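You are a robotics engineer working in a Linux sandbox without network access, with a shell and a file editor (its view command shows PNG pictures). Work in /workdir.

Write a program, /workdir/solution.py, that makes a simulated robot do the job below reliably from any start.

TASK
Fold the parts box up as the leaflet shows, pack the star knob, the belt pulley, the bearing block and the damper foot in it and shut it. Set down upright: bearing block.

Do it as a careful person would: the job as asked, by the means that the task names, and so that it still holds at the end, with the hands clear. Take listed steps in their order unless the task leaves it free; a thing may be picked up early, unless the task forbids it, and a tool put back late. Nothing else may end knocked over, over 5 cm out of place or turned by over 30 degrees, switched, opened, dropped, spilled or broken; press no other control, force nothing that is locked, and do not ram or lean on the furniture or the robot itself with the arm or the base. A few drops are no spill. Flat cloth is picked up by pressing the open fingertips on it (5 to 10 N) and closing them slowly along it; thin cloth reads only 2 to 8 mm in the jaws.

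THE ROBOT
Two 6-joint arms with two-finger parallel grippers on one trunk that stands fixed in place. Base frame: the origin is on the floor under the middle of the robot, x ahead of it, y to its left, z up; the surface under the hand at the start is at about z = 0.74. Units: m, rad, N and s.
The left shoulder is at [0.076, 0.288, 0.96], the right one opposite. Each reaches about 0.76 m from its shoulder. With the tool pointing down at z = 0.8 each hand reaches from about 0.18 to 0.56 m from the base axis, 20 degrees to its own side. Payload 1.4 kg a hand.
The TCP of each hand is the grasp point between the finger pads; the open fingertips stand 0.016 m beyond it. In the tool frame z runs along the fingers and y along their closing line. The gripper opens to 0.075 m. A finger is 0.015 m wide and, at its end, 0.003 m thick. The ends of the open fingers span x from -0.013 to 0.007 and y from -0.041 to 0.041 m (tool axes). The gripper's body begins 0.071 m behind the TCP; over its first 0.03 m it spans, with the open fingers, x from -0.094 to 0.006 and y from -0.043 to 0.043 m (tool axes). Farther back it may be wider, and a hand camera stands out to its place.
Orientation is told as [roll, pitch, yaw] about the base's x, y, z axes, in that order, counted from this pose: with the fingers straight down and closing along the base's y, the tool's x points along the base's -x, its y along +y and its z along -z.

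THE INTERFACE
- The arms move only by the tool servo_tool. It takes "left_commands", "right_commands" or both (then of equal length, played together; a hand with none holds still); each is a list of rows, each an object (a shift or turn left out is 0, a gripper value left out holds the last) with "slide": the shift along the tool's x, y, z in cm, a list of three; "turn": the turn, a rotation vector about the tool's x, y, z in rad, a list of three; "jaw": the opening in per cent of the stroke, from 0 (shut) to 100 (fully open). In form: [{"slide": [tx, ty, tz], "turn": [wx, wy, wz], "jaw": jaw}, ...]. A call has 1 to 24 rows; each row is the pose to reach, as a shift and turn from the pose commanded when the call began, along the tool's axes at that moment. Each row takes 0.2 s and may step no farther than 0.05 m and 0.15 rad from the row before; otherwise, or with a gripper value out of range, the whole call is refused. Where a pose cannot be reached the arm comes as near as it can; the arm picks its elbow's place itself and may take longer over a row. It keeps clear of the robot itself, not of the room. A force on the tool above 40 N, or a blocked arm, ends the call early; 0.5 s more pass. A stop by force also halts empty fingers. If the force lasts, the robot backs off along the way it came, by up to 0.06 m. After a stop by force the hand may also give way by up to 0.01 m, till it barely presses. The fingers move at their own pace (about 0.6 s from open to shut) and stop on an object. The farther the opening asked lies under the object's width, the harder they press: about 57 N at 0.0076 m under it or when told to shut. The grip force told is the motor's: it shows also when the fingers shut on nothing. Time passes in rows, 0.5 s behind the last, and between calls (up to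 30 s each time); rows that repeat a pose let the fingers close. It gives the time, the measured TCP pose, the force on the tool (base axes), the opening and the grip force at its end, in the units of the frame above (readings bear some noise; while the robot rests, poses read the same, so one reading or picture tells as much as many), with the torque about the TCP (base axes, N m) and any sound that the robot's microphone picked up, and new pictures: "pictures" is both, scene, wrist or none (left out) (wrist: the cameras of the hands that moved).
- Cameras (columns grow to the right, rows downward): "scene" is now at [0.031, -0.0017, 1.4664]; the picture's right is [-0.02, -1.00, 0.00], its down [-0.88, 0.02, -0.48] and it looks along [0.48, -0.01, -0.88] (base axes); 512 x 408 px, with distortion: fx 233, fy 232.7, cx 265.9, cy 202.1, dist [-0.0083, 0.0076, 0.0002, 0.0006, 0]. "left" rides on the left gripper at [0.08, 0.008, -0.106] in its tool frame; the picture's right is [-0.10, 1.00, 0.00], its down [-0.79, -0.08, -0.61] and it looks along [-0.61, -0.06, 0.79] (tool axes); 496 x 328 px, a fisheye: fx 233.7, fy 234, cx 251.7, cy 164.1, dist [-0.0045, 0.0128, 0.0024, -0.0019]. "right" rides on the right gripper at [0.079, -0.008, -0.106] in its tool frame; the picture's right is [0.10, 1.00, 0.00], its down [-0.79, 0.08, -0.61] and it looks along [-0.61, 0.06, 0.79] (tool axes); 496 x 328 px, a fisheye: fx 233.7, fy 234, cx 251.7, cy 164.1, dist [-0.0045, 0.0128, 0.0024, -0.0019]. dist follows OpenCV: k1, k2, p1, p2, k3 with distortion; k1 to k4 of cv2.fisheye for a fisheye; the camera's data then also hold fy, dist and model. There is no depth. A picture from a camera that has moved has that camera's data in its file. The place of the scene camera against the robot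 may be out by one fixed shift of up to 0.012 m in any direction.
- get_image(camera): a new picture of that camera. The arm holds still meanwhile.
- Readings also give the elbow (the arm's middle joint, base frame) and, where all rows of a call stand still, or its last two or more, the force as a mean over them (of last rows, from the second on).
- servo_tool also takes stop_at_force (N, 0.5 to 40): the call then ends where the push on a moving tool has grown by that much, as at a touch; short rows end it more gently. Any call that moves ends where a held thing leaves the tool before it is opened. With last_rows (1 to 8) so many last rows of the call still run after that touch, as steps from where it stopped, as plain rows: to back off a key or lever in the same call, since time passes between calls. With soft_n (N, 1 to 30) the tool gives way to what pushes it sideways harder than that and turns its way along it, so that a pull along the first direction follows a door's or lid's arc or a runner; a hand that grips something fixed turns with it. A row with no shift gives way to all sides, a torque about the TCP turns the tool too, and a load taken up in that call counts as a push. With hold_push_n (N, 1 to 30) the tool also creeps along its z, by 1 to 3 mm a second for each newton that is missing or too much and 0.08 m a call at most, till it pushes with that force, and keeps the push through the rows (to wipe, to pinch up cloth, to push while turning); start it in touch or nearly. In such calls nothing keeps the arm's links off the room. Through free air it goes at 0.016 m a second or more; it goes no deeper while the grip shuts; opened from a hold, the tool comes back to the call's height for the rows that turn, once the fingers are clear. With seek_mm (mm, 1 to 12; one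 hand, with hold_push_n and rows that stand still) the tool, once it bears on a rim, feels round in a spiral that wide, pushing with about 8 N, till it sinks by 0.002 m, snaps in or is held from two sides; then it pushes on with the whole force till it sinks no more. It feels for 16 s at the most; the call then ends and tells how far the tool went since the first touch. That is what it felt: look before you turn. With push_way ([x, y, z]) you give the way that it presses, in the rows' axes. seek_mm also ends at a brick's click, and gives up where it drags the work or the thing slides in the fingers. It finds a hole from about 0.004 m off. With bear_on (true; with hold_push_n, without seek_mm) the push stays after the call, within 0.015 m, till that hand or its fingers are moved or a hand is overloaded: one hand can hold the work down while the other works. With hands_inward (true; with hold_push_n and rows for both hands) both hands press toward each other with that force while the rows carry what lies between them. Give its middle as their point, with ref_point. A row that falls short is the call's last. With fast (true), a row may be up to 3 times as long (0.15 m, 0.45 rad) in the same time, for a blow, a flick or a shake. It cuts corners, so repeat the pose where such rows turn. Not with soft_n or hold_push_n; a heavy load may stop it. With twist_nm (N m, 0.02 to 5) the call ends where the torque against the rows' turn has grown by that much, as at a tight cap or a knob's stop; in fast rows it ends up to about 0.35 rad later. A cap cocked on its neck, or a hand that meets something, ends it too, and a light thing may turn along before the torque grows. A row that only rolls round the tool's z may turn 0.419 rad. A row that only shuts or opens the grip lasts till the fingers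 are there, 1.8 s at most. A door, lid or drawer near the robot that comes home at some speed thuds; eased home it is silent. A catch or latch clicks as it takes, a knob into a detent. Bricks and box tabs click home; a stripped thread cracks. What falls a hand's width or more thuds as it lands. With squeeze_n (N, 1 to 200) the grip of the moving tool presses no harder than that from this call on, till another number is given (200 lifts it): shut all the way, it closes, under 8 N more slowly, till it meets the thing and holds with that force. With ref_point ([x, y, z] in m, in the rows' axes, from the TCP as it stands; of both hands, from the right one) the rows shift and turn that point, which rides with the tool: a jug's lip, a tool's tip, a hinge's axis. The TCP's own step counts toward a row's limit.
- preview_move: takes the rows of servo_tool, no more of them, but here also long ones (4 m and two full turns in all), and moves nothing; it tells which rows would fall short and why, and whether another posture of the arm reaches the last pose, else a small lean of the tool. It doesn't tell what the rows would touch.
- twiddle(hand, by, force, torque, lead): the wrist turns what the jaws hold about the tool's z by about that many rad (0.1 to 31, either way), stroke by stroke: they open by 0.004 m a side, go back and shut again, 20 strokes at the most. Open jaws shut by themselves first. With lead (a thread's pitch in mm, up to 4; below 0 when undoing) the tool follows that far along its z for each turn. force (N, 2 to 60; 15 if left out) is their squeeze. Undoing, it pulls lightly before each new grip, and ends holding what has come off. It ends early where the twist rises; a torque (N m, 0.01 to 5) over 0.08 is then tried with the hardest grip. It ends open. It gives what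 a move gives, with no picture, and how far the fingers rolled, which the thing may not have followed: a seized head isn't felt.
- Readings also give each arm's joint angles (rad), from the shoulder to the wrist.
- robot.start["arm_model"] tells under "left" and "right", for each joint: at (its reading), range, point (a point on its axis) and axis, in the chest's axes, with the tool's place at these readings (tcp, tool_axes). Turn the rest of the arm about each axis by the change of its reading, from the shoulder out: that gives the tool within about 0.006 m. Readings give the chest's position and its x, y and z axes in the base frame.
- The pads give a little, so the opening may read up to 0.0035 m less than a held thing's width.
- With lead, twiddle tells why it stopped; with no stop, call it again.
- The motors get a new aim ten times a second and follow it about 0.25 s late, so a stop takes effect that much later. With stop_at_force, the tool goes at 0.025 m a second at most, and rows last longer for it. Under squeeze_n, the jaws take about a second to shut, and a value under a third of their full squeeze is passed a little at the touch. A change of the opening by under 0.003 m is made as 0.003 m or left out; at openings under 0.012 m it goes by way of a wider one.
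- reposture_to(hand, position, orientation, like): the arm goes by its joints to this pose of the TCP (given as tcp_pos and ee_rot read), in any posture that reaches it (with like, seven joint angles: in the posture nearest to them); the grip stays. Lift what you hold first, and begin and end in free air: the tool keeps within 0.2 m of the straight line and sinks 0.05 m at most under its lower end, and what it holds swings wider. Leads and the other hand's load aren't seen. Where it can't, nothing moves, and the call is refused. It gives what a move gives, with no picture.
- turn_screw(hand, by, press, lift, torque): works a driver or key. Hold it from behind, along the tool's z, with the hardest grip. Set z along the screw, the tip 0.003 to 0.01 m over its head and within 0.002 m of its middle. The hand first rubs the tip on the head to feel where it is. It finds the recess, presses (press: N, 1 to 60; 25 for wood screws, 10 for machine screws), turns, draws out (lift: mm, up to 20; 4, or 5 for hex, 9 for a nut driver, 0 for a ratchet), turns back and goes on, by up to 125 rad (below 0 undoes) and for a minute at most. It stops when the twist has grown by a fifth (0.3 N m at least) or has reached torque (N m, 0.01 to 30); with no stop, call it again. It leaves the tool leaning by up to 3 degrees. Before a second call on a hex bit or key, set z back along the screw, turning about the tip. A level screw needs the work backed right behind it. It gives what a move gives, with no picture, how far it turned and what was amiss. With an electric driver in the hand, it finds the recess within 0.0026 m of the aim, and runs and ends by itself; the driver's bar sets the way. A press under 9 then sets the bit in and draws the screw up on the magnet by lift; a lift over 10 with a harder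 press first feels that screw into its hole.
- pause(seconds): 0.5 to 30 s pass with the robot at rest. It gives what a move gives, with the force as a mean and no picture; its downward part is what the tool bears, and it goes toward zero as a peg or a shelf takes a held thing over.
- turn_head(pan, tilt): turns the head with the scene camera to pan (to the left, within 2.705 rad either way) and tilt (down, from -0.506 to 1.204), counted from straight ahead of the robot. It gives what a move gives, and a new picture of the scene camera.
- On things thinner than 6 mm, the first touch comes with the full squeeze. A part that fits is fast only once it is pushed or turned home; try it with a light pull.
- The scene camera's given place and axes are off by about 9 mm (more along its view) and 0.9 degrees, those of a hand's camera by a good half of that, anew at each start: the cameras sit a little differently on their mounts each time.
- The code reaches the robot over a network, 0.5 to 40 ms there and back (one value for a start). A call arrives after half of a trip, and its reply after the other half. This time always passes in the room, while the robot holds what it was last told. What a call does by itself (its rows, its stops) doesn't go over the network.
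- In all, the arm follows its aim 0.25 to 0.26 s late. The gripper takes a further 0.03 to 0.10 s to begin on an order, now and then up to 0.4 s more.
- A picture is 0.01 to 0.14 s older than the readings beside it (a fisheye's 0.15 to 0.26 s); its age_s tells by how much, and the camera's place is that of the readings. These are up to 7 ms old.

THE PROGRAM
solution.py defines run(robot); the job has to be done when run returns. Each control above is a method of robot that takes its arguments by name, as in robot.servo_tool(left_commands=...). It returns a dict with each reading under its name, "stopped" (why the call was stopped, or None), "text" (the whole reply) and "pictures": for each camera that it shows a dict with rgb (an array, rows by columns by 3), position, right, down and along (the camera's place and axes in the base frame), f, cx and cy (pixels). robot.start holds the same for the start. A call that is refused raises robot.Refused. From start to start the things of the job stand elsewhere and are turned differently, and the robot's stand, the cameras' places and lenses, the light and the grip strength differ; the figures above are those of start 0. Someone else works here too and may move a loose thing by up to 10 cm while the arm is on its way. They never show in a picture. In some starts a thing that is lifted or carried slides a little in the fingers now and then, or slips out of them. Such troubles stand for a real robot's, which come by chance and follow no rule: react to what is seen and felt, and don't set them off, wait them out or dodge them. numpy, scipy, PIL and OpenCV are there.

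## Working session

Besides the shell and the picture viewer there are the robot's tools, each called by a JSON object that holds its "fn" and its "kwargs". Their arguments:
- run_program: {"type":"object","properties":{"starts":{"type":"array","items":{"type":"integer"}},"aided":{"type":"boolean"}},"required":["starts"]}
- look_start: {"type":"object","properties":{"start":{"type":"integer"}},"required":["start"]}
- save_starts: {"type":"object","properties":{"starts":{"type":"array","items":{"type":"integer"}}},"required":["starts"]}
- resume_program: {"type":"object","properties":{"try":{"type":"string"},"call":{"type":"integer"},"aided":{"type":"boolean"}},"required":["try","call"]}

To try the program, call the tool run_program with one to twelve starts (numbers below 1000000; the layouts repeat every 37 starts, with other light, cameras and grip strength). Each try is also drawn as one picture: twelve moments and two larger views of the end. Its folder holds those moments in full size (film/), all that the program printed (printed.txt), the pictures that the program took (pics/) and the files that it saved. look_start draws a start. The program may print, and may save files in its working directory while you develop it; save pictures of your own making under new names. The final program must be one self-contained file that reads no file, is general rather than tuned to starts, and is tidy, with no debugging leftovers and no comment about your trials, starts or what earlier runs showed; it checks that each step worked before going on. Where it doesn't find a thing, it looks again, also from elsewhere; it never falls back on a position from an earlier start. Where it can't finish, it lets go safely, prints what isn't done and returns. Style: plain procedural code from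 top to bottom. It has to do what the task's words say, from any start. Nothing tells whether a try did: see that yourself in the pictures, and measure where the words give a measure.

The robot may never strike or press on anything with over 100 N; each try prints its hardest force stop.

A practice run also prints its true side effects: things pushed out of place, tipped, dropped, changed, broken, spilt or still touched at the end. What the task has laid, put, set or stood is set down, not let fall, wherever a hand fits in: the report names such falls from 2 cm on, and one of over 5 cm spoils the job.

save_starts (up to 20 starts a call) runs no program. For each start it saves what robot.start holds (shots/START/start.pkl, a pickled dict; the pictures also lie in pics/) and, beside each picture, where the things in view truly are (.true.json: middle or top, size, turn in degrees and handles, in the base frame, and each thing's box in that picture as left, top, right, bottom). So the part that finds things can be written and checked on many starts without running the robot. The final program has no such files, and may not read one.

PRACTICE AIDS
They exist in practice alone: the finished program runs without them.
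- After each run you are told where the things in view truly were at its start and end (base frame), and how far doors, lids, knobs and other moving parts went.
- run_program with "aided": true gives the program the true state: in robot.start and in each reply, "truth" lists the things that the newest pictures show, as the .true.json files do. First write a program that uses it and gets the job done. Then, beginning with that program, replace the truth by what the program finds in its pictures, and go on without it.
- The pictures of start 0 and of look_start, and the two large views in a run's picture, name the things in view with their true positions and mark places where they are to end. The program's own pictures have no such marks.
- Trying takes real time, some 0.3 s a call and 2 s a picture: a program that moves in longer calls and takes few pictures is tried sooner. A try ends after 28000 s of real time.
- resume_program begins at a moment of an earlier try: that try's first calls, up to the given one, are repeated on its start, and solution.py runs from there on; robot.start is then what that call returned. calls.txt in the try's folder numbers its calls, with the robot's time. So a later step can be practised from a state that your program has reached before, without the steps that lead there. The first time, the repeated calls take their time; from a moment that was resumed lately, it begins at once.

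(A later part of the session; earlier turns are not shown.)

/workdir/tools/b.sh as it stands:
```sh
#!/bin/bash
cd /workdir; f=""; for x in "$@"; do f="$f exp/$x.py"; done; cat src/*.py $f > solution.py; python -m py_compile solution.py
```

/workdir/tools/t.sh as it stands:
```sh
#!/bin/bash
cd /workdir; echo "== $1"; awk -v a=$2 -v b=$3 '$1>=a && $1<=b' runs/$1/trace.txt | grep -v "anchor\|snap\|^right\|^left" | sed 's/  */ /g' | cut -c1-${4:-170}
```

```bash
cd /workdir; tools/b.sh r0 r1; cat src/20_vision.py
```

```text
# ---------------------------------------------------------------- the box
# Box frame: origin on the table under the middle of the floor, X to the box's right, Y toward the lid.

def make_panels():
    """name: (parent, point on the hinge, way the panel runs from it, outline starting and ending at the hinge)."""
    panels = {
        'floor': (None, (0, 0), (0, 1), [(-86.5, -71.6), (86.5, -71.6), (86.5, 71.6), (-86.5, 71.6)]),
        'front': ('floor', (0, -71.6), (0, -1), [(-86.8, -71.6), (-86.8, -114.7), (86.8, -114.7), (86.8, -71.6)]),
        'rim': ('front', (0, -114.7), (0, -1), [(-83, -114.7), (-83, -121.5), (83, -121.5), (83, -114.7)]),
        'inner': ('rim', (0, -121.5), (0, -1), [(-83, -121.5), (-82, -162), (-66, -162), (-64, -165), (-32, -165), (-30, -162),
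                                                (30, -162), (32, -165), (64, -165), (66, -162), (82, -162), (83, -121.5)]),
        'back': ('floor', (0, 71.6), (0, 1), [(86.5, 71.6), (86.5, 114.8), (-86.5, 114.8), (-86.5, 71.6)]),
        'lid': ('back', (0, 114.8), (0, 1), [(81.7, 114.8), (81.7, 247.1), (-81.7, 247.1), (-81.7, 114.8)]),
        'flap': ('lid', (0, 247.1), (0, 1), [(77, 247.1), (65.5, 282), (-65.5, 282), (-77, 247.1)]),
    }
    right = {
        'side': ('floor', (86.5, 0), (1, 0), [(86.5, -68.2), (129.5, -68.2), (129.5, 68.2), (86.5, 68.2)]),
        'front ear': ('side', (108, -68.2), (0, -1), [(90.3, -68.2), (90.3, -123.5), (118, -123.5), (127.5, -104), (127.5, -68.2)]),
        'back ear': ('side', (108, 68.2), (0, 1), [(127.5, 68.2), (127.5, 100), (118, 118), (90.3, 118), (90.3, 68.2)]),
        'wing': ('lid', (81.7, 180), (1, 0), [(81.7, 122), (94, 127), (106, 141), (116.5, 160), (116.5, 226), (81.7, 241)]),
    }
    for word, s in (('right ', 1), ('left ', -1)):
        for name, (parent, at, way, outline) in right.items():
            panels[word + name] = (word + parent if parent == 'side' else parent, (s * at[0], at[1]), (s * way[0], way[1]),
                                   [(s * x, y) for x, y in outline][::s])
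    return panels


PANELS = make_panels()
UP = vec(0, 0, 1)


def frames(folds):
    """Per panel the turn and shift that take points of the flat blank to their folded place."""
    out = {}
    for name, (parent, at, way, _) in PANELS.items():
        R, t = out.get(parent, (np.eye(3), np.zeros(3)))
        own, pivot = turn(np.cross(vec(*way, 0), UP) * np.radians(folds.get(name, 0))), vec(*at, 1.5)
        out[name] = R @ own, t + R @ (pivot - own @ pivot)
    return out


def make_marks():
    """Short pieces of the dark lines on the blank: (panel, kind, middle, direction, half length)."""
    lines = []
    for name, (parent, at, way, outline) in PANELS.items():
        hinges = [(vec(*p[1]), vec(*p[2])) for p in PANELS.values() if p[0] == name]
        if parent:
            a, b = vec(*outline[0], 3), vec(*outline[-1], 3)
            if name not in ('rim', 'inner'):
                lines.append((name, 'crease', a + unit(b - a) * 6, b - unit(b - a) * 6))
            for a, b in zip(np.array(outline[:-1]), np.array(outline[1:])):
                if norm(b - a) > 12 and not any(abs((a - h) @ w) + abs((b - h) @ w) < 0.1 for h, w in hinges):
                    lines.append((name, 'edge', vec(*a, 1.5), vec(*b, 1.5)))
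    for s in (1, -1):
        lines.append(('floor', 'slot', vec(33 * s, -64.6, 2.2), vec(64 * s, -64.6, 2.2)))
    marks = []
    for name, kind, a, b in lines:
        n = max(1, round(norm(b - a) / 16))
        marks += [(name, kind, a + (b - a) * (i + 0.5) / n, unit(b - a), norm(b - a) / n / 2) for i in range(n)]
    return [np.array(column) for column in zip(*marks)]


MARKS = make_marks()


def hidden(points, eye, placed):
    """Which points lie behind some panel, seen from the eye."""
    out = np.zeros(len(points), bool)
    for name, (R, t) in placed.items():
        a, e = (points - t) @ R, (eye - t) @ R
        outline = np.array(PANELS[name][3], float)
        way = unit(np.roll(outline, -1, 0) - outline)
        if name == 'inner':
            outline, way = outline[[0, 1, 10, 11]], unit(outline[[1, 10, 11, 0]] - outline[[0, 1, 10, 11]])
        for face in (0.0, 3.0):
            share = (face - a[:, 2]) / (e[2] - a[:, 2] + 1e-9)
            hit = (a + (e - a) * share[:, None])[:, None, :2] - outline
            within = (way[:, 0] * hit[..., 1] - way[:, 1] * hit[..., 0] > -1).all(1)
            out |= within & (share * norm(e - a) > 5) & (share < 1)
    return out


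def visible_marks(folds, eye, skip=()):
    """The marks to be expected from the eye: their numbers, middles and directions."""
    placed = frames(folds)
    names, kinds, middle, way, _ = MARKS
    R, t = np.array([placed[n][0] for n in names]), np.array([placed[n][1] for n in names])
    m, d, up = np.einsum('nij,nj->ni', R, middle) + t, np.einsum('nij,nj->ni', R, way), R[:, :, 2]
    look = unit(eye - m)
    flat = np.array([abs(folds.get(n, 0)) < 12 for n in names])
    good = np.where(kinds == 'edge', (np.cross(d, up) * look).sum(1) > 0.22, flat & ((up * look).sum(1) > 0.3))
    good &= ~hidden(m, eye, placed) & ~np.isin(names, list(skip)) & (abs((d * look).sum(1)) < 0.93)
    return np.nonzero(good)[0], m[good], d[good]


# ---------------------------------------------------------------- cameras

def camera_of(pic):
    return pic['position'] * 1000, np.stack([pic['right'], pic['down'], pic['along']], 1)


def project(pic, cam, points):
    q = (points - cam[0]) @ cam[1]
    x, y, z, k = q[..., 0], q[..., 1], q[..., 2], pic['dist']
    if pic['model'] == 'fisheye':
        r = np.hypot(x, y) + 1e-9
        t = np.arctan2(r, z)
        t2 = np.minimum(t * t, 2.5)
        d = t * (1 + t2 * (k[0] + t2 * (k[1] + t2 * (k[2] + t2 * k[3])))) / r
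        a, b = x * d, y * d
    else:
        x, y = x / np.maximum(z, 1), y / np.maximum(z, 1)
        r2 = np.minimum(x * x + y * y, 4)
        d = 1 + r2 * (k[0] + r2 * (k[1] + r2 * k[4]))
        a = x * d + 2 * k[2] * x * y + k[3] * (r2 + 2 * x * x)
        b = y * d + k[2] * (r2 + 2 * y * y) + 2 * k[3] * x * y
    return np.stack([pic['f'] * a + pic['cx'], pic['fy'] * b + pic['cy']], -1)


def sample(image, uv, how=cv2.INTER_LINEAR, edge=cv2.BORDER_CONSTANT):
    flat = uv.reshape(uv.shape[0], -1, 2).astype(np.float32)
    return cv2.remap(image, flat[..., 0], flat[..., 1], how, borderMode=edge).reshape(uv.shape[:-1] + image.shape[2:])


def prepare(pic):
    """Add the log brightness and a mask of what may be card or table (not gripper, robot or lens rim)."""
    if 'light' not in pic:
        rgb = pic['rgb'].astype(np.float32)
        soft = cv2.GaussianBlur(rgb, (0, 0), 0.8)
        level = np.percentile(soft[..., 0], 75)
        warm = (soft[..., 0] - soft[..., 2] > 0.16 * soft[..., 0]) & (soft[..., 0] > 0.3 * level)
        warm = cv2.morphologyEx(warm.astype(np.uint8), cv2.MORPH_CLOSE, cv2.getStructuringElement(cv2.MORPH_ELLIPSE, (9, 9)))
        pic['light'] = np.log(np.maximum(rgb.mean(2), 0.25 * level))
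        pic['free'] = cv2.erode(warm, np.ones((3, 3), np.uint8), borderValue=0)
    return pic


def find_marks(pic, cam, folds, reach, skip=()):
    """Search across each expected mark, up to reach mm, for a dark line. Gives numbers, picture points and normals."""
    ids, m, d = visible_marks(folds, cam[0], skip)
    centre = project(pic, cam, m)
    inside = sample(pic['free'], centre[None], cv2.INTER_NEAREST)[0] > 0 if len(ids) else np.zeros(0, bool)
    ids, m, d, centre = ids[inside], m[inside], d[inside], centre[inside]
    if not len(ids):
        return ids, centre, centre, 0
    along = project(pic, cam, m[:, None] + d[:, None] * (MARKS[4][ids, None] * np.linspace(-0.9, 0.9, 11))[..., None])
    normal = unit((along[:, -1] - along[:, 0])[:, ::-1] * [-1, 1])
    pixel = np.clip(pic['f'] / norm(m - cam[0]), 0.55, 2.0)
    steps = np.arange(-2 * reach - 12, 2 * reach + 13) / 2
    uv = along[:, None] + steps[None, :, None, None] * (normal * pixel[:, None])[:, None, None]
    profile = sample(pic['light'], uv).mean(2)
    free = cv2.erode(sample(pic['free'], uv, cv2.INTER_NEAREST).min(2), np.ones((1, 13), np.uint8))
    ridge = gaussian_filter1d(profile, 3.0, axis=1, order=2, mode='nearest') * 9
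    crease = (MARKS[1][ids] == 'crease')[:, None]
    slope = abs(gaussian_filter1d(profile, 3.0, axis=1, order=1, mode='nearest')) * 3
    worth = np.where(crease, np.minimum(ridge, 0.07 - ridge), ridge - 0.012) - 0.4 * slope
    peak = (ridge > np.roll(ridge, 1, 1)) & (ridge >= np.roll(ridge, -1, 1)) & (free > 0) & (abs(steps) <= reach)
    worth = np.where(peak, worth * np.exp(-0.5 * (steps / reach) ** 2), 0)
    i, j = np.arange(len(ids)), np.clip(worth.argmax(1), 1, len(steps) - 2)
    a, b, c = ridge[i, j - 1], ridge[i, j], ridge[i, j + 1]
    offset = steps[j] + 0.25 * (a - c) / np.minimum(a - 2 * b + c, -1e-9)
    good = worth[i, j] > 0.004
    return ids[good], (centre + normal * (offset * pixel)[:, None])[good], normal[good], len(ids)


def mark_places(folds, ids):
    placed, out = frames(folds), np.zeros((len(ids), 3))
    for name in set(MARKS[0][ids]):
        own = MARKS[0][ids] == name
        out[own] = MARKS[2][ids[own]] @ placed[name][0].T + placed[name][1]
    return out


def top_view_ridges(pic, cam, xs, ys):
    """The picture laid onto the card's plane: second derivatives of the brightness (xx, xy, yy) and where they are valid."""
    X, Y = np.meshgrid(xs, ys)
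    uv = project(pic, cam, np.stack([X, Y, 0 * X + 2.5], -1))
    light = cv2.GaussianBlur(sample(pic['light'], uv), (0, 0), 1.0)
    free = cv2.erode(sample(pic['free'], uv, cv2.INTER_NEAREST), np.ones((5, 5), np.uint8))
    return [cv2.Sobel(light, cv2.CV_32F, i, 2 - i) * free / 4 for i in (2, 1, 0)], free


def shift_search(pic, cam, folds, spread):
    """A camera place, within spread mm and a few degrees of cam, from which the flat marks lie on dark lines."""
    ids, m, d = visible_marks(folds, cam[0])
    low = m[:, 2] < 4
    ids, m, d = ids[low], m[low], d[low]
    n, best = int(spread / 2), (-1, cam)
    xs, ys = np.arange(-140 - 2 * n, 141 + 2 * n, 2.0), np.arange(-170 - 2 * n, 291 + 2 * n, 2.0)
    templates = np.zeros((2, 231, 141), np.float32)
    for mid, way, half in zip(m, d, MARKS[4][ids]):
        if abs(way[:2]).max() > 0.99:
            a, b = [tuple(np.round((mid[:2] + way[:2] * half * s + [140, 170]) / 2).astype(int)) for s in (1, -1)]
            cv2.line(templates[int(abs(way[0]) > 0.5)], a, b, 1, 1)
    templates = [cv2.GaussianBlur(t, (0, 0), 1.2) for t in templates]
    for yaw in np.arange(-4, 5) * spread / 25:
        for scale in 1 + np.arange(-2, 3) * spread / 1500:
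            tried = rz(yaw) @ cam[0] * [1, 1, scale], rz(yaw) @ cam[1]
            (xx, _, yy), _ = top_view_ridges(pic, tried, xs, ys)
            ridges = cv2.blur(xx, (1, 7)), cv2.blur(yy, (7, 1))
            score = sum(cv2.matchTemplate(np.clip(r, -0.004, 0.016), t, cv2.TM_CCORR) for r, t in zip(ridges, templates))
            row, column = np.unravel_index(score.argmax(), score.shape)
            if score.max() > best[0]:
                best = score.max(), (tried[0] - vec(column - n, row - n, 0) * 2, tried[1])
    return best[1]


def fit_view(pic, cam, folds, reach, slack, loose=(), skip=()):
    """Fit the camera's place in the box frame, and the loose folds, to the dark lines in a picture.

    slack is how far (mm, degrees) cam may be off. Gives a dict with the camera, the folds and how well they are known.
    """
    prepare(pic)
    pivot = cam[0] + cam[1][:, 2] * 150
    scale = vec(*[slack[0]] * 3, *[slack[1]] * 3, *[10] * len(loose))

    def unpack(x):
        R = turn(np.radians(x[3:6]))
        return (pivot + R @ (cam[0] - pivot) + x[:3], R @ cam[1]), {**folds, **{n: folds.get(n, 0) + a for n, a in zip(loose, x[6:])}}

    x = np.zeros(len(scale))
    for far in [r for r in (12, 10, 8, 6, 5, 4, 3, 3, 2) if r <= reach]:
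        ids, uv, normal, expected = find_marks(pic, *unpack(x), far, skip)
        if len(ids) < 6:
            return {'cam': cam, 'folds': folds, 'count': 0, 'share': 0, 'seen': {}}
        noise = max(1, far / 3) * np.hypot(0.25, 0.35 * pic['f'] / norm(mark_places(folds, ids) - cam[0]))
        fixed = mark_places(folds, ids)

        def misses(x):
            c, f = unpack(x)
            return ((project(pic, c, mark_places(f, ids) if loose else fixed) - uv) * normal).sum(1) / noise

        for _ in range(4):
            e = misses(x)
            J = np.stack([(misses(x + step) - e) / 0.01 for step in np.eye(len(x)) * 0.01], 1)
            w = 1 / (1 + e * e / 2)
            info = J.T @ (J * w[:, None])
            x = x - np.linalg.solve(info + np.diag(scale ** -2), J.T @ (w * e) + x / scale ** 2)
    agree = abs(misses(x)) < 2
    c, f = unpack(x)
    cov = np.linalg.inv(info + np.diag((scale * 10) ** -2))
    return {'cam': c, 'folds': f, 'pivot': pivot + x[:3], 'cov': cov[:6, :6], 'count': int(agree.sum()), 'share': agree.sum() / expected,
            'seen': {n: int((MARKS[0][ids[agree]] == n).sum()) for n in PANELS}}
```

{"fn": "run_program", "kwargs": {"starts": [2,26,12,22,10,32], "aided": true}}

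```text
start 2: the program ran to its end; ended at 401 s after 165 calls; force stops 0; side effects: none; picture: runs/081_start2/film.png
truly, at the start (base frame, m): parts box middle [0.272, 0.135, 0.741], turned -120.0 degrees; star knob middle [0.222, -0.07, 0.756], turned -103.0 degrees; parts box inside top [0.274, 0.134, 0.743], turned -120.0 degrees; belt pulley middle [0.206, -0.14, 0.755], turned -103.0 degrees; bearing block middle [0.318, -0.092, 0.758], turned -13.0 degrees; damper foot middle [0.302, -0.162, 0.756], turned -103.0 degrees; parts box left back ear middle [0.407, 0.181, 0.741], turned to 0.0 degrees (shut 90.0, open 0.0); parts box left side middle [0.327, 0.228, 0.741], turned to 0.0 degrees (shut 90.0, open 0.0); parts box back wall middle [0.353, 0.088, 0.741], turned to -0.0 degrees (shut 90.0, open 0.0); order tray middle [0.263, -0.116, 0.747], turned -103.0 degrees; parts box right lid wing middle [0.381, -0.043, 0.741], turned to 0.0 degrees (shut 90.0, open 0.0); parts box left lid wing middle [0.481, 0.127, 0.741], turned to 0.0 degrees (shut 90.0, open 0.0); parts box lid middle [0.428, 0.043, 0.741], turned to 0.0 degrees (shut 90.0, open 0.0); parts box left front ear middle [0.245, 0.276, 0.741], turned to -0.0 degrees (shut 90.0, open 0.0); parts box front wall middle [0.192, 0.182, 0.741], turned to -0.0 degrees (shut 90.0, open 0.0); parts box right back ear middle [0.297, -0.005, 0.741], turned to 0.0 degrees (shut 90.0, open 0.0)
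truly, at the end (base frame, m): parts box middle [0.423, 0.096, 0.742], turned -88.0 degrees; star knob middle [0.222, -0.07, 0.756], turned -103.0 degrees; parts box inside top [0.425, 0.096, 0.743], turned -88.0 degrees; belt pulley middle [0.206, -0.14, 0.755], turned -103.0 degrees; bearing block middle [0.316, -0.092, 0.758], turned -12.0 degrees; damper foot middle [0.302, -0.162, 0.756], turned -103.0 degrees; parts box left side middle [0.42, 0.184, 0.763], turned to 87.1 degrees (shut 90.0, open 0.0); parts box right side middle [0.426, 0.009, 0.763], turned to 87.3 degrees (shut 90.0, open 0.0); parts box right front ear middle [0.353, 0.033, 0.764], turned to 82.4 degrees (shut 90.0, open 0.0); parts box left front ear middle [0.349, 0.154, 0.764], turned to 80.9 degrees (shut 90.0, open 0.0); parts box front wall middle [0.331, 0.093, 0.748], turned to 16.7 degrees (shut 90.0, open 0.0); parts box left back ear middle [0.511, 0.194, 0.763], turned to -16.9 degrees (shut 90.0, open 0.0); parts box right back ear middle [0.517, 0.004, 0.763], turned to -19.3 degrees (shut 90.0, open 0.0); parts box wall top middle [0.307, 0.092, 0.755], turned to 1.4 degrees (shut 90.0, open 0.0); parts box inner wall middle [0.284, 0.091, 0.763], turned to 1.4 degrees (shut 90.0, open 0.0); parts box back wall middle [0.516, 0.099, 0.742], turned to -0.0 degrees (shut 90.0, open 0.0)
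truly, parts that move: parts box left back ear turns from 90 (shut) to 0 (open) degrees: 0 at the start, -37.9 to 0.1 on the way, -16.9 at the end; parts box left side turns from 90 (shut) to 0 (open) degrees: 0 at the start, 0 to 148.9 on the way, 87.1 at the end; parts box back wall turns from 90 (shut) to 0 (open) degrees: -0 at the start, -1.2 to 10.7 on the way, -0 at the end; parts box right lid wing turns from 90 (shut) to 0 (open) degrees: 0 at the start, 0 to 4.1 on the way, 1.4 at the end; parts box left lid wing turns from 90 (shut) to 0 (open) degrees: 0 at the start, 0 to 1.4 on the way, 1.4 at the end; parts box lid turns from 90 (shut) to 0 (open) degrees: 0 at the start, 0 to 0 on the way, -0 at the end; parts box left front ear turns from 90 (shut) to 0 (open) degrees: -0 at the start, -37.9 to 138.9 on the way, 80.9 at the end; parts box front wall turns from 90 (shut) to 0 (open) degrees: -0 at the start, -0 to 35.2 on the way, 16.7 at the end
miss r 2; drag [-71  16 -14]; drag [-19   6  -1]; miss l 5; err [  6.9 -10.1  -1.6] edge 195 taken -36
67:; 78:RS14; 89:RS18 LS12; 98:LS87 LFE-17 LBE-17; 107:RS88 RFE-19 RBE-19; 116:RFE83; 125:LFE81; 138:FW17; front wall: a pose was out of reach
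147:; front wall: a pose was out of reach
156:; front wall: a pose was out of reach
165:; FAIL 165 Trouble('front wall did not come about') [('job', 1573), ('fold_walls', 1485), ('bring_about', 1554), ('bring_about', 1471)]

start 26: the program ran to its end; ended at 513 s after 207 calls; force stops 0; side effects: none; picture: runs/081_start26/film.png
truly, at the start (base frame, m): parts box middle [0.417, 0.265, 0.741], turned -94.0 degrees; star knob middle [0.544, 0.052, 0.756], turned 179.0 degrees; parts box inside top [0.419, 0.265, 0.743], turned -94.0 degrees; belt pulley middle [0.472, 0.053, 0.755], turned 179.0 degrees; bearing block middle [0.542, -0.046, 0.758], turned -91.0 degrees; damper foot middle [0.47, -0.045, 0.756], turned 179.0 degrees; parts box front wall middle [0.324, 0.272, 0.741], turned to -0.0 degrees (shut 90.0, open 0.0); parts box wall top middle [0.3, 0.273, 0.741], turned to -0.0 degrees (shut 90.0, open 0.0); parts box inner wall middle [0.275, 0.275, 0.741], turned to -0.0 degrees (shut 90.0, open 0.0); parts box right front ear middle [0.315, 0.164, 0.741], turned to -0.0 degrees (shut 90.0, open 0.0); parts box right side middle [0.41, 0.157, 0.741], turned to 0.0 degrees (shut 90.0, open 0.0); parts box left front ear middle [0.33, 0.379, 0.741], turned to -0.0 degrees (shut 90.0, open 0.0); blue t-shirt middle [0.488, -0.249, 0.777], its own corners (two of the hem, then the upper outer ends) [[0.464, -0.278, 0.745], [0.475, -0.219, 0.745], [0.458, -0.16, 0.745], [0.534, -0.295, 0.745]], the middle of its top edge [0.502, -0.222, 0.804], 19% lying open; parts box left side middle [0.425, 0.373, 0.741], turned to 0.0 degrees (shut 90.0, open 0.0); shirt basket middle [0.48, -0.24, 0.77], turned -90.0 degrees; parts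 box back wall middle [0.511, 0.258, 0.741], turned to -0.0 degrees (shut 90.0, open 0.0)
truly, at the end (base frame, m): parts box middle [0.429, 0.199, 0.742], turned -83.0 degrees; star knob middle [0.544, 0.052, 0.756], turned 179.0 degrees; parts box inside top [0.431, 0.199, 0.744], turned -83.0 degrees; belt pulley middle [0.472, 0.053, 0.755], turned 179.0 degrees; bearing block middle [0.542, -0.046, 0.758], turned -91.0 degrees; damper foot middle [0.47, -0.045, 0.756], turned 179.0 degrees; parts box right front ear middle [0.365, 0.127, 0.768], turned to 82.2 degrees (shut 90.0, open 0.0); parts box left side middle [0.418, 0.291, 0.764], turned to 74.8 degrees (shut 90.0, open 0.0); parts box right side middle [0.439, 0.109, 0.763], turned to 78.9 degrees (shut 90.0, open 0.0); parts box left front ear middle [0.347, 0.257, 0.77], turned to 77.2 degrees (shut 90.0, open 0.0); parts box inner wall middle [0.332, 0.188, 0.752], turned to 132.5 degrees (shut 90.0, open 0.0); parts box front wall middle [0.336, 0.189, 0.745], turned to 9.3 degrees (shut 90.0, open 0.0); parts box wall top middle [0.313, 0.186, 0.751], turned to 43.5 degrees (shut 90.0, open 0.0); parts box left back ear middle [0.505, 0.313, 0.761], turned to -31.6 degrees (shut 90.0, open 0.0); parts box right back ear middle [0.53, 0.11, 0.762], turned to -24.6 degrees (shut 90.0, open 0.0); parts box back wall middle [0.522, 0.21, 0.743], turned to -0.8 degrees (shut 90.0, open 0.0)
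truly, parts that move: parts box front wall turns from 90 (shut) to 0 (open) degrees: -0 at the start, -0 to 92 on the way, 9.3 at the end; parts box wall top turns from 90 (shut) to 0 (open) degrees: -0 at the start, -0 to 57.4 on the way, 43.5 at the end; parts box inner wall turns from 90 (shut) to 0 (open) degrees: -0 at the start, -0 to 139.7 on the way, 132.5 at the end; parts box right front ear turns from 90 (shut) to 0 (open) degrees: -0 at the start, -66.4 to 132.5 on the way, 82.2 at the end; parts box right side turns from 90 (shut) to 0 (open) degrees: 0 at the start, 0 to 157 on the way, 78.9 at the end; parts box left front ear turns from 90 (shut) to 0 (open) degrees: -0 at the start, -68.7 to 129.3 on the way, 77.2 at the end; parts box left side turns from 90 (shut) to 0 (open) degrees: 0 at the start, 0 to 157.7 on the way, 74.8 at the end; parts box back wall turns from 90 (shut) to 0 (open) degrees: -0 at the start, -0.8 to 10.4 on the way, -0.8 at the end
drag [-1  1  1]; miss r 7; err [ 1.8 -3.  -0.3] edge 256 taken 93
59:; 70:RS13; 81:RS18 LS12; 90:LS91 LFE-34 LBE-34; 99:RS85 RFE-11 RBE-11; 108:RS92 RFE-33 RBE-33; 118:RFE77; 128:LFE76; 137:; 146:; 159:RS84 LS87 FW22; 174:RS88 RFE85 LFE85 FW51 WT31 IW69 d[ 1 -5  2]; 189:RS81 LS80 RFE80 LFE78 FW10 WT43 IW136; 195:RBE-24 d[ -2 -12   2]; 201:LS76 RFE85; 207:; FAIL 207 Trouble('tabs did not come about') [('job', 1573), ('fold_walls', 1486), ('bring_about', 1554), ('bring_about', 1471)]

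start 12: the program ran to its end; ended at 569 s after 234 calls; force stops 0; side effects: none; picture: runs/081_start12/film.png
truly, at the start (base frame, m): parts box middle [0.401, 0.052, 0.741], turned -96.0 degrees; star knob middle [0.515, -0.158, 0.756], turned -102.0 degrees; parts box inside top [0.403, 0.051, 0.743], turned -96.0 degrees; belt pulley middle [0.5, -0.228, 0.755], turned -102.0 degrees; bearing block middle [0.611, -0.178, 0.758], turned -12.0 degrees; damper foot middle [0.596, -0.249, 0.756], turned -102.0 degrees; parts box front wall middle [0.309, 0.062, 0.741], turned to -0.0 degrees (shut 90.0, open 0.0); parts box wall top middle [0.284, 0.065, 0.741], turned to -0.0 degrees (shut 90.0, open 0.0); parts box inner wall middle [0.26, 0.068, 0.741], turned to -0.0 degrees (shut 90.0, open 0.0); parts box left front ear middle [0.319, 0.17, 0.741], turned to -0.0 degrees (shut 90.0, open 0.0); parts box left side middle [0.413, 0.159, 0.741], turned to 0.0 degrees (shut 90.0, open 0.0); parts box right front ear middle [0.295, -0.045, 0.741], turned to -0.0 degrees (shut 90.0, open 0.0); parts box right side middle [0.389, -0.056, 0.741], turned to 0.0 degrees (shut 90.0, open 0.0); parts box back wall middle [0.494, 0.041, 0.741], turned to -0.0 degrees (shut 90.0, open 0.0); parts box right back ear middle [0.481, -0.066, 0.741], turned to 0.0 degrees (shut 90.0, open 0.0); parts box left back ear middle [0.505, 0.149, 0.741], turned to 0.0 degrees (shut 90.0, open 0.0)
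truly, at the end (base frame, m): parts box middle [0.374, 0.073, 0.741], turned -77.0 degrees; star knob middle [0.515, -0.158, 0.756], turned -102.0 degrees; parts box inside top [0.376, 0.073, 0.743], turned -77.0 degrees; belt pulley middle [0.5, -0.228, 0.755], turned -102.0 degrees; bearing block middle [0.611, -0.178, 0.758], turned -12.0 degrees; damper foot middle [0.596, -0.249, 0.756], turned -102.0 degrees; parts box right side middle [0.394, -0.012, 0.763], turned to 89.1 degrees (shut 90.0, open 0.0); parts box left side middle [0.355, 0.157, 0.763], turned to 91.6 degrees (shut 90.0, open 0.0); parts box wall top middle [0.308, 0.057, 0.785], turned to 90.2 degrees (shut 90.0, open 0.0); parts box inner wall middle [0.311, 0.058, 0.763], turned to 88.8 degrees (shut 90.0, open 0.0); parts box front wall middle [0.304, 0.057, 0.763], turned to 89.3 degrees (shut 90.0, open 0.0); parts box right back ear middle [0.457, 0.028, 0.763], turned to 84.6 degrees (shut 90.0, open 0.0); parts box left back ear middle [0.428, 0.149, 0.762], turned to 87.6 degrees (shut 90.0, open 0.0); parts box right lid wing middle [0.539, 0.019, 0.825], turned to 61.1 degrees (shut 90.0, open 0.0); parts box left lid wing middle [0.498, 0.194, 0.825], turned to 61.4 degrees (shut 90.0, open 0.0); parts box back wall middle [0.46, 0.093, 0.755], turned to 40.2 degrees (shut 90.0, open 0.0)
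truly, parts that move: parts box front wall turns from 90 (shut) to 0 (open) degrees: -0 at the start, -0 to 91 on the way, 89.3 at the end; parts box wall top turns from 90 (shut) to 0 (open) degrees: -0 at the start, -0 to 90.3 on the way, 90.2 at the end; parts box inner wall turns from 90 (shut) to 0 (open) degrees: -0 at the start, -0 to 107.4 on the way, 88.8 at the end; parts box left front ear turns from 90 (shut) to 0 (open) degrees: -0 at the start, -59.1 to 134.8 on the way, 89.6 at the end; parts box left side turns from 90 (shut) to 0 (open) degrees: 0 at the start, 0 to 154.9 on the way, 91.6 at the end; parts box right front ear turns from 90 (shut) to 0 (open) degrees: -0 at the start, -52.8 to 140.3 on the way, 89.5 at the end; parts box right side turns from 90 (shut) to 0 (open) degrees: 0 at the start, 0 to 153 on the way, 89.1 at the end; parts box back wall turns from 90 (shut) to 0 (open) degrees: -0 at the start, -1 to 81.7 on the way, 40.2 at the end
drag [-4 -2 -2]; err [-3.4 -4.2 -1. ] edge 254 taken -123
61:; 72:RS13; 83:RS18 LS12; 92:LS89 LFE-27 LBE-27; 101:RS88 RFE-24 RBE-24; 111:RFE82; 121:LFE79; 134:FW22; 152:RFE90 LFE90 FW90 WT74 IW105; 158:WT90 IW89; 174:LBE87; 190:RBE80; 234:RBE85 RW61;

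start 22: the program ran to its end; ended at 829 s after 326 calls; force stops 1, the hardest at 47 N; side effects: none; picture: runs/081_start22/film.png
truly, at the start (base frame, m): parts box middle [0.263, 0.244, 0.741], turned -93.0 degrees; star knob middle [0.23, 0.017, 0.756], turned -92.0 degrees; parts box inside top [0.265, 0.244, 0.743], turned -93.0 degrees; belt pulley middle [0.228, -0.055, 0.755], turned -92.0 degrees; bearing block middle [0.328, 0.014, 0.758], turned -2.0 degrees; damper foot middle [0.326, -0.058, 0.756], turned -92.0 degrees; order tray middle [0.279, -0.021, 0.747], turned -92.0 degrees; parts box back wall middle [0.356, 0.238, 0.741], turned to -0.0 degrees (shut 90.0, open 0.0); parts box left side middle [0.27, 0.352, 0.741], turned to 0.0 degrees (shut 90.0, open 0.0); parts box left back ear middle [0.362, 0.346, 0.741], turned to 0.0 degrees (shut 90.0, open 0.0); parts box front wall middle [0.17, 0.249, 0.741], turned to -0.0 degrees (shut 90.0, open 0.0); parts box right side middle [0.257, 0.136, 0.741], turned to 0.0 degrees (shut 90.0, open 0.0); parts box right back ear middle [0.349, 0.13, 0.741], turned to 0.0 degrees (shut 90.0, open 0.0); parts box left front ear middle [0.174, 0.357, 0.741], turned to -0.0 degrees (shut 90.0, open 0.0); parts box lid middle [0.444, 0.233, 0.741], turned to -0.0 degrees (shut 90.0, open 0.0); parts box left lid wing middle [0.453, 0.331, 0.741], turned to 0.0 degrees (shut 90.0, open 0.0)
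truly, at the end (base frame, m): parts box middle [0.374, 0.178, 0.741], turned -72.0 degrees; star knob middle [0.23, 0.017, 0.756], turned -92.0 degrees; parts box inside top [0.375, 0.178, 0.743], turned -72.0 degrees; belt pulley middle [0.228, -0.055, 0.755], turned -92.0 degrees; bearing block middle [0.313, 0.037, 0.758], turned -2.0 degrees; damper foot middle [0.326, -0.058, 0.756], turned -92.0 degrees; parts box right front ear middle [0.324, 0.095, 0.768], turned to 82.0 degrees (shut 90.0, open 0.0); parts box right side middle [0.401, 0.091, 0.763], turned to 78.4 degrees (shut 90.0, open 0.0); parts box left side middle [0.346, 0.265, 0.763], turned to 77.7 degrees (shut 90.0, open 0.0); parts box left front ear middle [0.284, 0.218, 0.768], turned to 78.6 degrees (shut 90.0, open 0.0); parts box left back ear middle [0.419, 0.263, 0.768], turned to 88.0 degrees (shut 90.0, open 0.0); parts box right back ear middle [0.463, 0.136, 0.767], turned to 78.8 degrees (shut 90.0, open 0.0); parts box inner wall middle [0.284, 0.149, 0.75], turned to 100.2 degrees (shut 90.0, open 0.0); parts box front wall middle [0.285, 0.15, 0.743], turned to 3.6 degrees (shut 90.0, open 0.0); parts box wall top middle [0.264, 0.143, 0.748], turned to 79.9 degrees (shut 90.0, open 0.0); parts box left lid wing middle [0.488, 0.307, 0.825], turned to 64.7 degrees (shut 90.0, open 0.0)
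truly, parts that move: parts box back wall turns from 90 (shut) to 0 (open) degrees: -0 at the start, -1.1 to 81.4 on the way, 39.7 at the end; parts box left side turns from 90 (shut) to 0 (open) degrees: 0 at the start, 0 to 158.7 on the way, 77.7 at the end; parts box left back ear turns from 90 (shut) to 0 (open) degrees: 0 at the start, -72.3 to 150.4 on the way, 88 at the end; parts box front wall turns from 90 (shut) to 0 (open) degrees: -0 at the start, -8.7 to 91.1 on the way, 3.6 at the end; parts box right side turns from 90 (shut) to 0 (open) degrees: 0 at the start, 0 to 155.2 on the way, 78.4 at the end; parts box right back ear turns from 90 (shut) to 0 (open) degrees: 0 at the start, -59.7 to 134.9 on the way, 78.8 at the end; parts box left front ear turns from 90 (shut) to 0 (open) degrees: -0 at the start, -72.4 to 107.6 on the way, 78.6 at the end; parts box lid turns from 90 (shut) to 0 (open) degrees: -0 at the start, -0.3 to 13 on the way, 0.5 at the end
miss l 2; miss r 1; miss r 2; miss r 4; drag [-4 -5  2]; drag [ 0 -5  2]; miss r 7; miss l 5; err [-3.5  4.  -0.4] edge 184 taken 66
93:; 104:RS13; 115:RS18 LS12; 124:LS86 LFE-13 LBE-13; 133:LS94 LFE-39 LBE-39; 142:RS34; 151:RS89 RFE-28 RBE-28; 161:RFE82; 171:LFE63; 180:; 189:LFE94; 202:LS87 LFE75 FW20; 217:RFE86 LFE87 FW51 WT50 IW62; 232:RS73 FW11 WT79 IW98; 238:RS80 LS80 RFE82 LFE82 d[  0 -14   0]; 244:RS86 LFE64 WT83 IW102; 250:; 266:RFE86 LFE68 LBE88; 282:RFE82 RBE79 FW7 d[-3 -5  0]; 326:RS78 LFE79 LW65;

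start 10: the program ran to its end; ended at 643 s after 254 calls; force stops 0; side effects: none; picture: runs/081_start10/film.png
truly, at the start (base frame, m): parts box middle [0.412, 0.248, 0.741], turned 26.0 degrees; star knob middle [0.496, -0.042, 0.756], turned 98.0 degrees; parts box inside top [0.412, 0.249, 0.743], turned 26.0 degrees; belt pulley middle [0.485, 0.029, 0.755], turned 98.0 degrees; bearing block middle [0.399, -0.056, 0.758], turned -172.0 degrees; damper foot middle [0.388, 0.015, 0.756], turned 98.0 degrees; order tray middle [0.441, -0.014, 0.747], turned 98.0 degrees; blue t-shirt middle [0.388, -0.249, 0.777], its own corners (two of the hem, then the upper outer ends) [[0.364, -0.278, 0.745], [0.375, -0.219, 0.745], [0.358, -0.16, 0.745], [0.434, -0.295, 0.745]], the middle of its top edge [0.402, -0.222, 0.804], 19% lying open; shirt basket middle [0.38, -0.24, 0.77], turned -90.0 degrees; parts box left side middle [0.315, 0.2, 0.741], turned to 0.0 degrees (shut 90.0, open 0.0); parts box left front ear middle [0.358, 0.115, 0.741], turned to -0.0 degrees (shut 90.0, open 0.0); parts box left back ear middle [0.275, 0.283, 0.741], turned to 0.0 degrees (shut 90.0, open 0.0); parts box front wall middle [0.454, 0.164, 0.741], turned to -0.0 degrees (shut 90.0, open 0.0); parts box wall top middle [0.465, 0.142, 0.741], turned to -0.0 degrees (shut 90.0, open 0.0); parts box back wall middle [0.371, 0.332, 0.741], turned to -0.0 degrees (shut 90.0, open 0.0); parts box inner wall middle [0.476, 0.12, 0.741], turned to 0.0 degrees (shut 90.0, open 0.0)
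truly, at the end (base frame, m): parts box middle [0.428, 0.171, 0.743], turned -89.0 degrees; star knob middle [0.501, -0.045, 0.756], turned 101.0 degrees; parts box inside top [0.43, 0.171, 0.744], turned -89.0 degrees; belt pulley middle [0.488, 0.026, 0.755], turned 101.0 degrees; bearing block middle [0.405, -0.063, 0.758], turned -169.0 degrees; damper foot middle [0.391, 0.008, 0.756], turned 101.0 degrees; parts box right front ear middle [0.357, 0.105, 0.768], turned to 80.6 degrees (shut 90.0, open 0.0); parts box right side middle [0.43, 0.08, 0.763], turned to 78.8 degrees (shut 90.0, open 0.0); parts box left front ear middle [0.349, 0.238, 0.77], turned to 69.8 degrees (shut 90.0, open 0.0); parts box left side middle [0.427, 0.264, 0.764], turned to 72.9 degrees (shut 90.0, open 0.0); parts box inner wall middle [0.33, 0.169, 0.751], turned to 141.8 degrees (shut 90.0, open 0.0); parts box front wall middle [0.335, 0.169, 0.744], turned to 7.3 degrees (shut 90.0, open 0.0); parts box wall top middle [0.311, 0.169, 0.749], turned to 32.3 degrees (shut 90.0, open 0.0); parts box left back ear middle [0.516, 0.276, 0.761], turned to -28.3 degrees (shut 90.0, open 0.0); parts box right back ear middle [0.522, 0.076, 0.763], turned to -13.3 degrees (shut 90.0, open 0.0); order tray middle [0.445, -0.019, 0.747], turned 101.0 degrees
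truly, parts that move: parts box left side turns from 90 (shut) to 0 (open) degrees: 0 at the start, 0 to 157.2 on the way, 72.9 at the end; parts box left front ear turns from 90 (shut) to 0 (open) degrees: -0 at the start, -67 to 115.5 on the way, 69.8 at the end; parts box left back ear turns from 90 (shut) to 0 (open) degrees: 0 at the start, -67 to 0.3 on the way, -28.3 at the end; parts box front wall turns from 90 (shut) to 0 (open) degrees: -0 at the start, -0 to 91.3 on the way, 7.3 at the end; parts box wall top turns from 90 (shut) to 0 (open) degrees: -0 at the start, -0 to 36.4 on the way, 32.3 at the end; parts box back wall turns from 90 (shut) to 0 (open) degrees: -0 at the start, -0.9 to 10.5 on the way, -0.9 at the end; parts box inner wall turns from 90 (shut) to 0 (open) degrees: 0 at the start, 0 to 151.6 on the way, 141.8 at the end; parts box lid flap turns from 90 (shut) to 0 (open) degrees: 0 at the start, 0 to 0 on the way, 0 at the end
miss r 1; drag [3 3 1]; drag [1 2 2]; drag [3 0 4]; drag [3 3 6]; miss l 0; drag [-30 -18  17]; drag [-8 -4  4]; miss r 7; err [ 3.3 -0.8 -0.4] edge 197 taken 66
100:; 111:RS13; 122:RS18 LS12; 131:LS91 LFE-33 LBE-33; 140:RS88 RFE-19 RBE-20; 149:RFE78; 159:LFE68; 168:; 177:; 190:RS84 LS86 FW18; front wall: stopped in row 5 (right hand): the held thing left the tool; the commanded pose is now the measured one
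211:RS88 RFE85 LFE85 RBE-12 LBE-29 FW50 WT22 IW75 d[-39 -47  11]; 221:LS90; 236:RS81 LS77 RFE80 LFE70 FW9 WT30 IW146; 242: d[  2 -13   0]; 248:; 254:LS73 IW142; FAIL 254 Trouble('tabs did not come about') [('job', 1573), ('fold_walls', 1486), ('bring_about', 1554), ('bring_about', 1471)]

start 32: the program ran to its end; ended at 622 s after 251 calls; force stops 0; side effects: none; picture: runs/081_start32/film.png
truly, at the start (base frame, m): parts box middle [0.428, 0.115, 0.741], turned -88.0 degrees; star knob middle [0.292, -0.097, 0.756], turned -109.0 degrees; parts box inside top [0.43, 0.115, 0.743], turned -88.0 degrees; belt pulley middle [0.269, -0.165, 0.755], turned -109.0 degrees; bearing block middle [0.385, -0.129, 0.758], turned -19.0 degrees; damper foot middle [0.362, -0.197, 0.756], turned -109.0 degrees; order tray middle [0.328, -0.147, 0.747], turned -109.0 degrees; parts box wall top middle [0.31, 0.111, 0.741], turned to -0.0 degrees (shut 90.0, open 0.0); parts box front wall middle [0.335, 0.112, 0.741], turned to -0.0 degrees (shut 90.0, open 0.0); parts box inner wall middle [0.285, 0.111, 0.741], turned to 0.0 degrees (shut 90.0, open 0.0); parts box right front ear middle [0.336, 0.004, 0.741], turned to -0.0 degrees (shut 90.0, open 0.0); parts box left front ear middle [0.33, 0.22, 0.741], turned to -0.0 degrees (shut 90.0, open 0.0); parts box right side middle [0.431, 0.007, 0.741], turned to 0.0 degrees (shut 90.0, open 0.0); parts box left side middle [0.425, 0.223, 0.741], turned to 0.0 degrees (shut 90.0, open 0.0); parts box back wall middle [0.521, 0.117, 0.741], turned to -0.0 degrees (shut 90.0, open 0.0); parts box right back ear middle [0.523, 0.009, 0.741], turned to 0.0 degrees (shut 90.0, open 0.0)
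truly, at the end (base frame, m): parts box middle [0.379, -0.032, 0.741], turned -6.0 degrees; star knob middle [0.279, -0.133, 0.756], turned -100.0 degrees; parts box inside top [0.379, -0.03, 0.743], turned -6.0 degrees; belt pulley middle [0.266, -0.204, 0.755], turned -100.0 degrees; bearing block middle [0.376, -0.15, 0.758], turned -10.0 degrees; damper foot middle [0.363, -0.221, 0.756], turned -100.0 degrees; parts box lid flap middle [0.4, 0.158, 0.89], turned to 0.0 degrees (shut 90.0, open 0.0); parts box left lid wing middle [0.304, 0.112, 0.831], turned to 60.9 degrees (shut 90.0, open 0.0); parts box lid middle [0.395, 0.112, 0.821], turned to 21.4 degrees (shut 90.0, open 0.0); parts box left back ear middle [0.325, 0.044, 0.762], turned to 87.8 degrees (shut 90.0, open 0.0); parts box wall top middle [0.371, -0.1, 0.785], turned to 90.3 degrees (shut 90.0, open 0.0); parts box left side middle [0.293, -0.022, 0.763], turned to 91.7 degrees (shut 90.0, open 0.0); parts box back wall middle [0.389, 0.057, 0.754], turned to 34.5 degrees (shut 90.0, open 0.0); parts box right back ear middle [0.449, 0.032, 0.763], turned to 83.7 degrees (shut 90.0, open 0.0); parts box right lid wing middle [0.484, 0.092, 0.831], turned to 58.5 degrees (shut 90.0, open 0.0); parts box inner wall middle [0.372, -0.096, 0.763], turned to 88.8 degrees (shut 90.0, open 0.0)
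truly, parts that move: parts box wall top turns from 90 (shut) to 0 (open) degrees: -0 at the start, -0 to 98.4 on the way, 90.3 at the end; parts box front wall turns from 90 (shut) to 0 (open) degrees: -0 at the start, -0 to 90.7 on the way, 89.3 at the end; parts box inner wall turns from 90 (shut) to 0 (open) degrees: 0 at the start, 0 to 111 on the way, 88.8 at the end; parts box right front ear turns from 90 (shut) to 0 (open) degrees: -0 at the start, -64.9 to 141.2 on the way, 89.5 at the end; parts box left front ear turns from 90 (shut) to 0 (open) degrees: -0 at the start, -42.8 to 143.9 on the way, 89.6 at the end; parts box right side turns from 90 (shut) to 0 (open) degrees: 0 at the start, 0 to 156.5 on the way, 89.1 at the end; parts box left side turns from 90 (shut) to 0 (open) degrees: 0 at the start, 0 to 150.3 on the way, 91.7 at the end; parts box back wall turns from 90 (shut) to 0 (open) degrees: -0 at the start, -0.9 to 71.8 on the way, 34.5 at the end
miss l 0; miss r 0; drag [ 8 11  1]; err [-1.9 -8.4 -1.9] edge 179 taken -60
65:; 76:RS13; 87:RS18 LS12; 96:LS87 LFE-18 LBE-18; 105:RS86 RFE-13 RBE-13; 114:RS92 RFE-33 RBE-33; 124:RFE74; 133:RFE84; 142:LFE84; 155:RS88 FW22; 170:RFE90 LFE90 FW90 WT76 IW103; 176:WT91 IW88; 191:LBE88; 207:RBE79; 251:LS92 RBE84 BW34 LID21 LW61 RW58 d[   5 -110   69];
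```

```bash
cd /workdir; tools/t.sh 081_start26 159 174; tools/t.sh 081_start12 134 158; tools/t.sh 081_start2 138 147
```

```text
== 081_start26
160 travel<roll_front:14 L[-34,36,12] e0,3,1 F-1,0,2 g0 R[30,-181,16] e-1,0,1 F2,1,2 g14 
161 roll_front:15 L[-34,36,5] e0,-1,-3 F-2,0,21 g0 
162 roll_front:16 R[30,-161,11] e1,-8,-2 F4,-4,2 g14 FW20 
163 roll_front:17 R[28,-67,72] e1,-2,-1 F5,-6,4 g45 RS81 LS81 RFE102 LFE101 FW92 WT28 IW13 
164 roll_front:17 R[28,-64,24] e-3,2,2 F3,0,6 g45 RS83 LS83 RFE89 LFE89 FW87 WT42 IW88 
165 roll_front:20 R[25,-68,6] e-7,8,3 F2,0,4 g45 WT41 IW95 
166 jaws<roll_front:22 R[25,-68,6] e-8,4,1 F-2,4,-0 g24 RS85 LS85 FW89 WT38 IW115 box d2,-1,-1 
167 jaws<roll_front:22 R[25,-68,6] e-7,0,-0 F-4,3,4 g13 WT48 IW123 box d2,-1,-1 
168 jaws<roll_front:22 R[25,-68,6] e-7,-1,-0 F-4,3,3 g9 RS87 LS87 WT57 box d2,-1,-1 
169 jaws<roll_front:22 R[25,-68,6] e-7,-2,0 F-5,3,2 g11 IW120 box d2,-1,-1 
170 roll_front:23 box d2,-1,-1 
171 jaws<roll_front:24 R[25,-68,6] e-6,-1,0 F2,-1,1 g24 WT50 IW116 box d2,-1,-1 
172 roll_front:25 L[-84,36,102] e0,1,-0 F-1,1,-2 g0 R[68,-68,85] e-1,0,1 F-3,1,-0 g25 RFE85 LFE85 FW51 WT31 IW69 box d5,1,2 
173 travel<look:1 L[-65,-24,143] e0,1,-1 F0,3,-1 g74 R[73,-41,134] e1,2,3 F3,-3,-1 g75 box d5,1,2 
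== 081_start12
135 travel<roll_front:14 L[-34,36,12] e-1,-1,-1 F-1,0,1 g0 R[20,-181,16] e0,-1,2 F0,0,2 g15 
136 roll_front:15 L[-34,36,5] e-3,-3,-4 F-3,-2,24 g0 
137 roll_front:16 R[20,-161,11] e-1,-7,-1 F2,-5,2 g14 FW20 
138 roll_front:17 R[19,-67,72] e0,-3,-0 F1,-4,4 g45 RS84 LS82 RFE95 LFE94 FW91 WT29 IW13 
139 roll_front:17 R[19,-64,24] e-2,-1,-0 F-1,1,5 g46 RS89 LS89 RFE89 LFE89 FW87 WT87 IW48 
140 roll_front:20 R[15,-68,6] e-1,8,0 F1,2,2 g46 IW50 
141 jaws<roll_front:22 R[15,-68,6] e-1,-1,0 F0,0,2 g14 FW90 WT71 IW107 STOP stopped in row 4 (right hand): the held thing left the tool; the comma 
142 jaws<roll_front:22 L[-34,36,5] e-2,-3,-4 F-2,-1,24 g0 R[15,-68,6] e-1,-2,-1 F1,1,6 g14 
143 jaws<roll_front:22 R[15,-68,6] e-1,-1,-1 F0,0,7 g9 WT74 
144 jaws<roll_front:22 R[15,-68,6] e-1,-1,-1 F3,-1,7 g9 
145 jaws<roll_front:22 R[15,-68,6] e-1,1,1 F0,1,0 g11 IW105 
146 roll_front:23 
147 jaws<roll_front:24 R[15,-68,6] e-1,-1,0 F0,0,2 g24 
148 roll_front:25 L[-84,36,102] e-1,-2,-3 F0,0,-0 g0 R[54,-68,87] e3,0,-2 F-2,1,-1 g24 
149 travel<look:1 L[-65,-24,143] e0,-1,-3 F0,3,-0 g75 R[65,-24,143] e-1,-1,-1 F1,-4,-1 g75 
153 travel<seat_front:8 L[-294,-101,174] e-1,-1,-1 F0,2,1 g75 
154 travel<seat_front:9 R[0,-68,56] e0,0,1 F1,-1,1 g0 
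155 settle<seat_front:10 R[0,-68,56] e1,-1,-1 F-1,1,1 g0 
156 seat_front:11 R[0,-68,80] e0,-1,-1 F-1,0,-1 g0 WT90 IW89 click, click 
157 travel<look:1 L[-65,-24,143] e1,1,-1 F0,-2,0 g75 R[65,-24,143] e1,0,-1 F1,-2,-2 g75 
== 081_start2
139 travel<roll_front:14 L[-34,36,12] e-1,-2,0 F0,0,1 g0 R[20,-181,16] e-2,-2,32 F0,0,2 g14 REACH 9, -0.1741, 1.196]
140 jaws<let_go:6 L[-35,34,12] e-1,0,-2 F0,0,1 g0 R[18,-183,49] e2,0,-2 F0,0,1 g14 
141 let_go:9 L[-54,26,84] e0,1,-1 F1,0,-0 g0 R[39,-190,120] e1,3,-1 F0,0,-1 g14 
144 travel<look:1 L[-65,-24,143] e0,1,2 F1,2,0 g75 R[65,-25,143] e1,1,-0 F2,-3,-1 g75 
```

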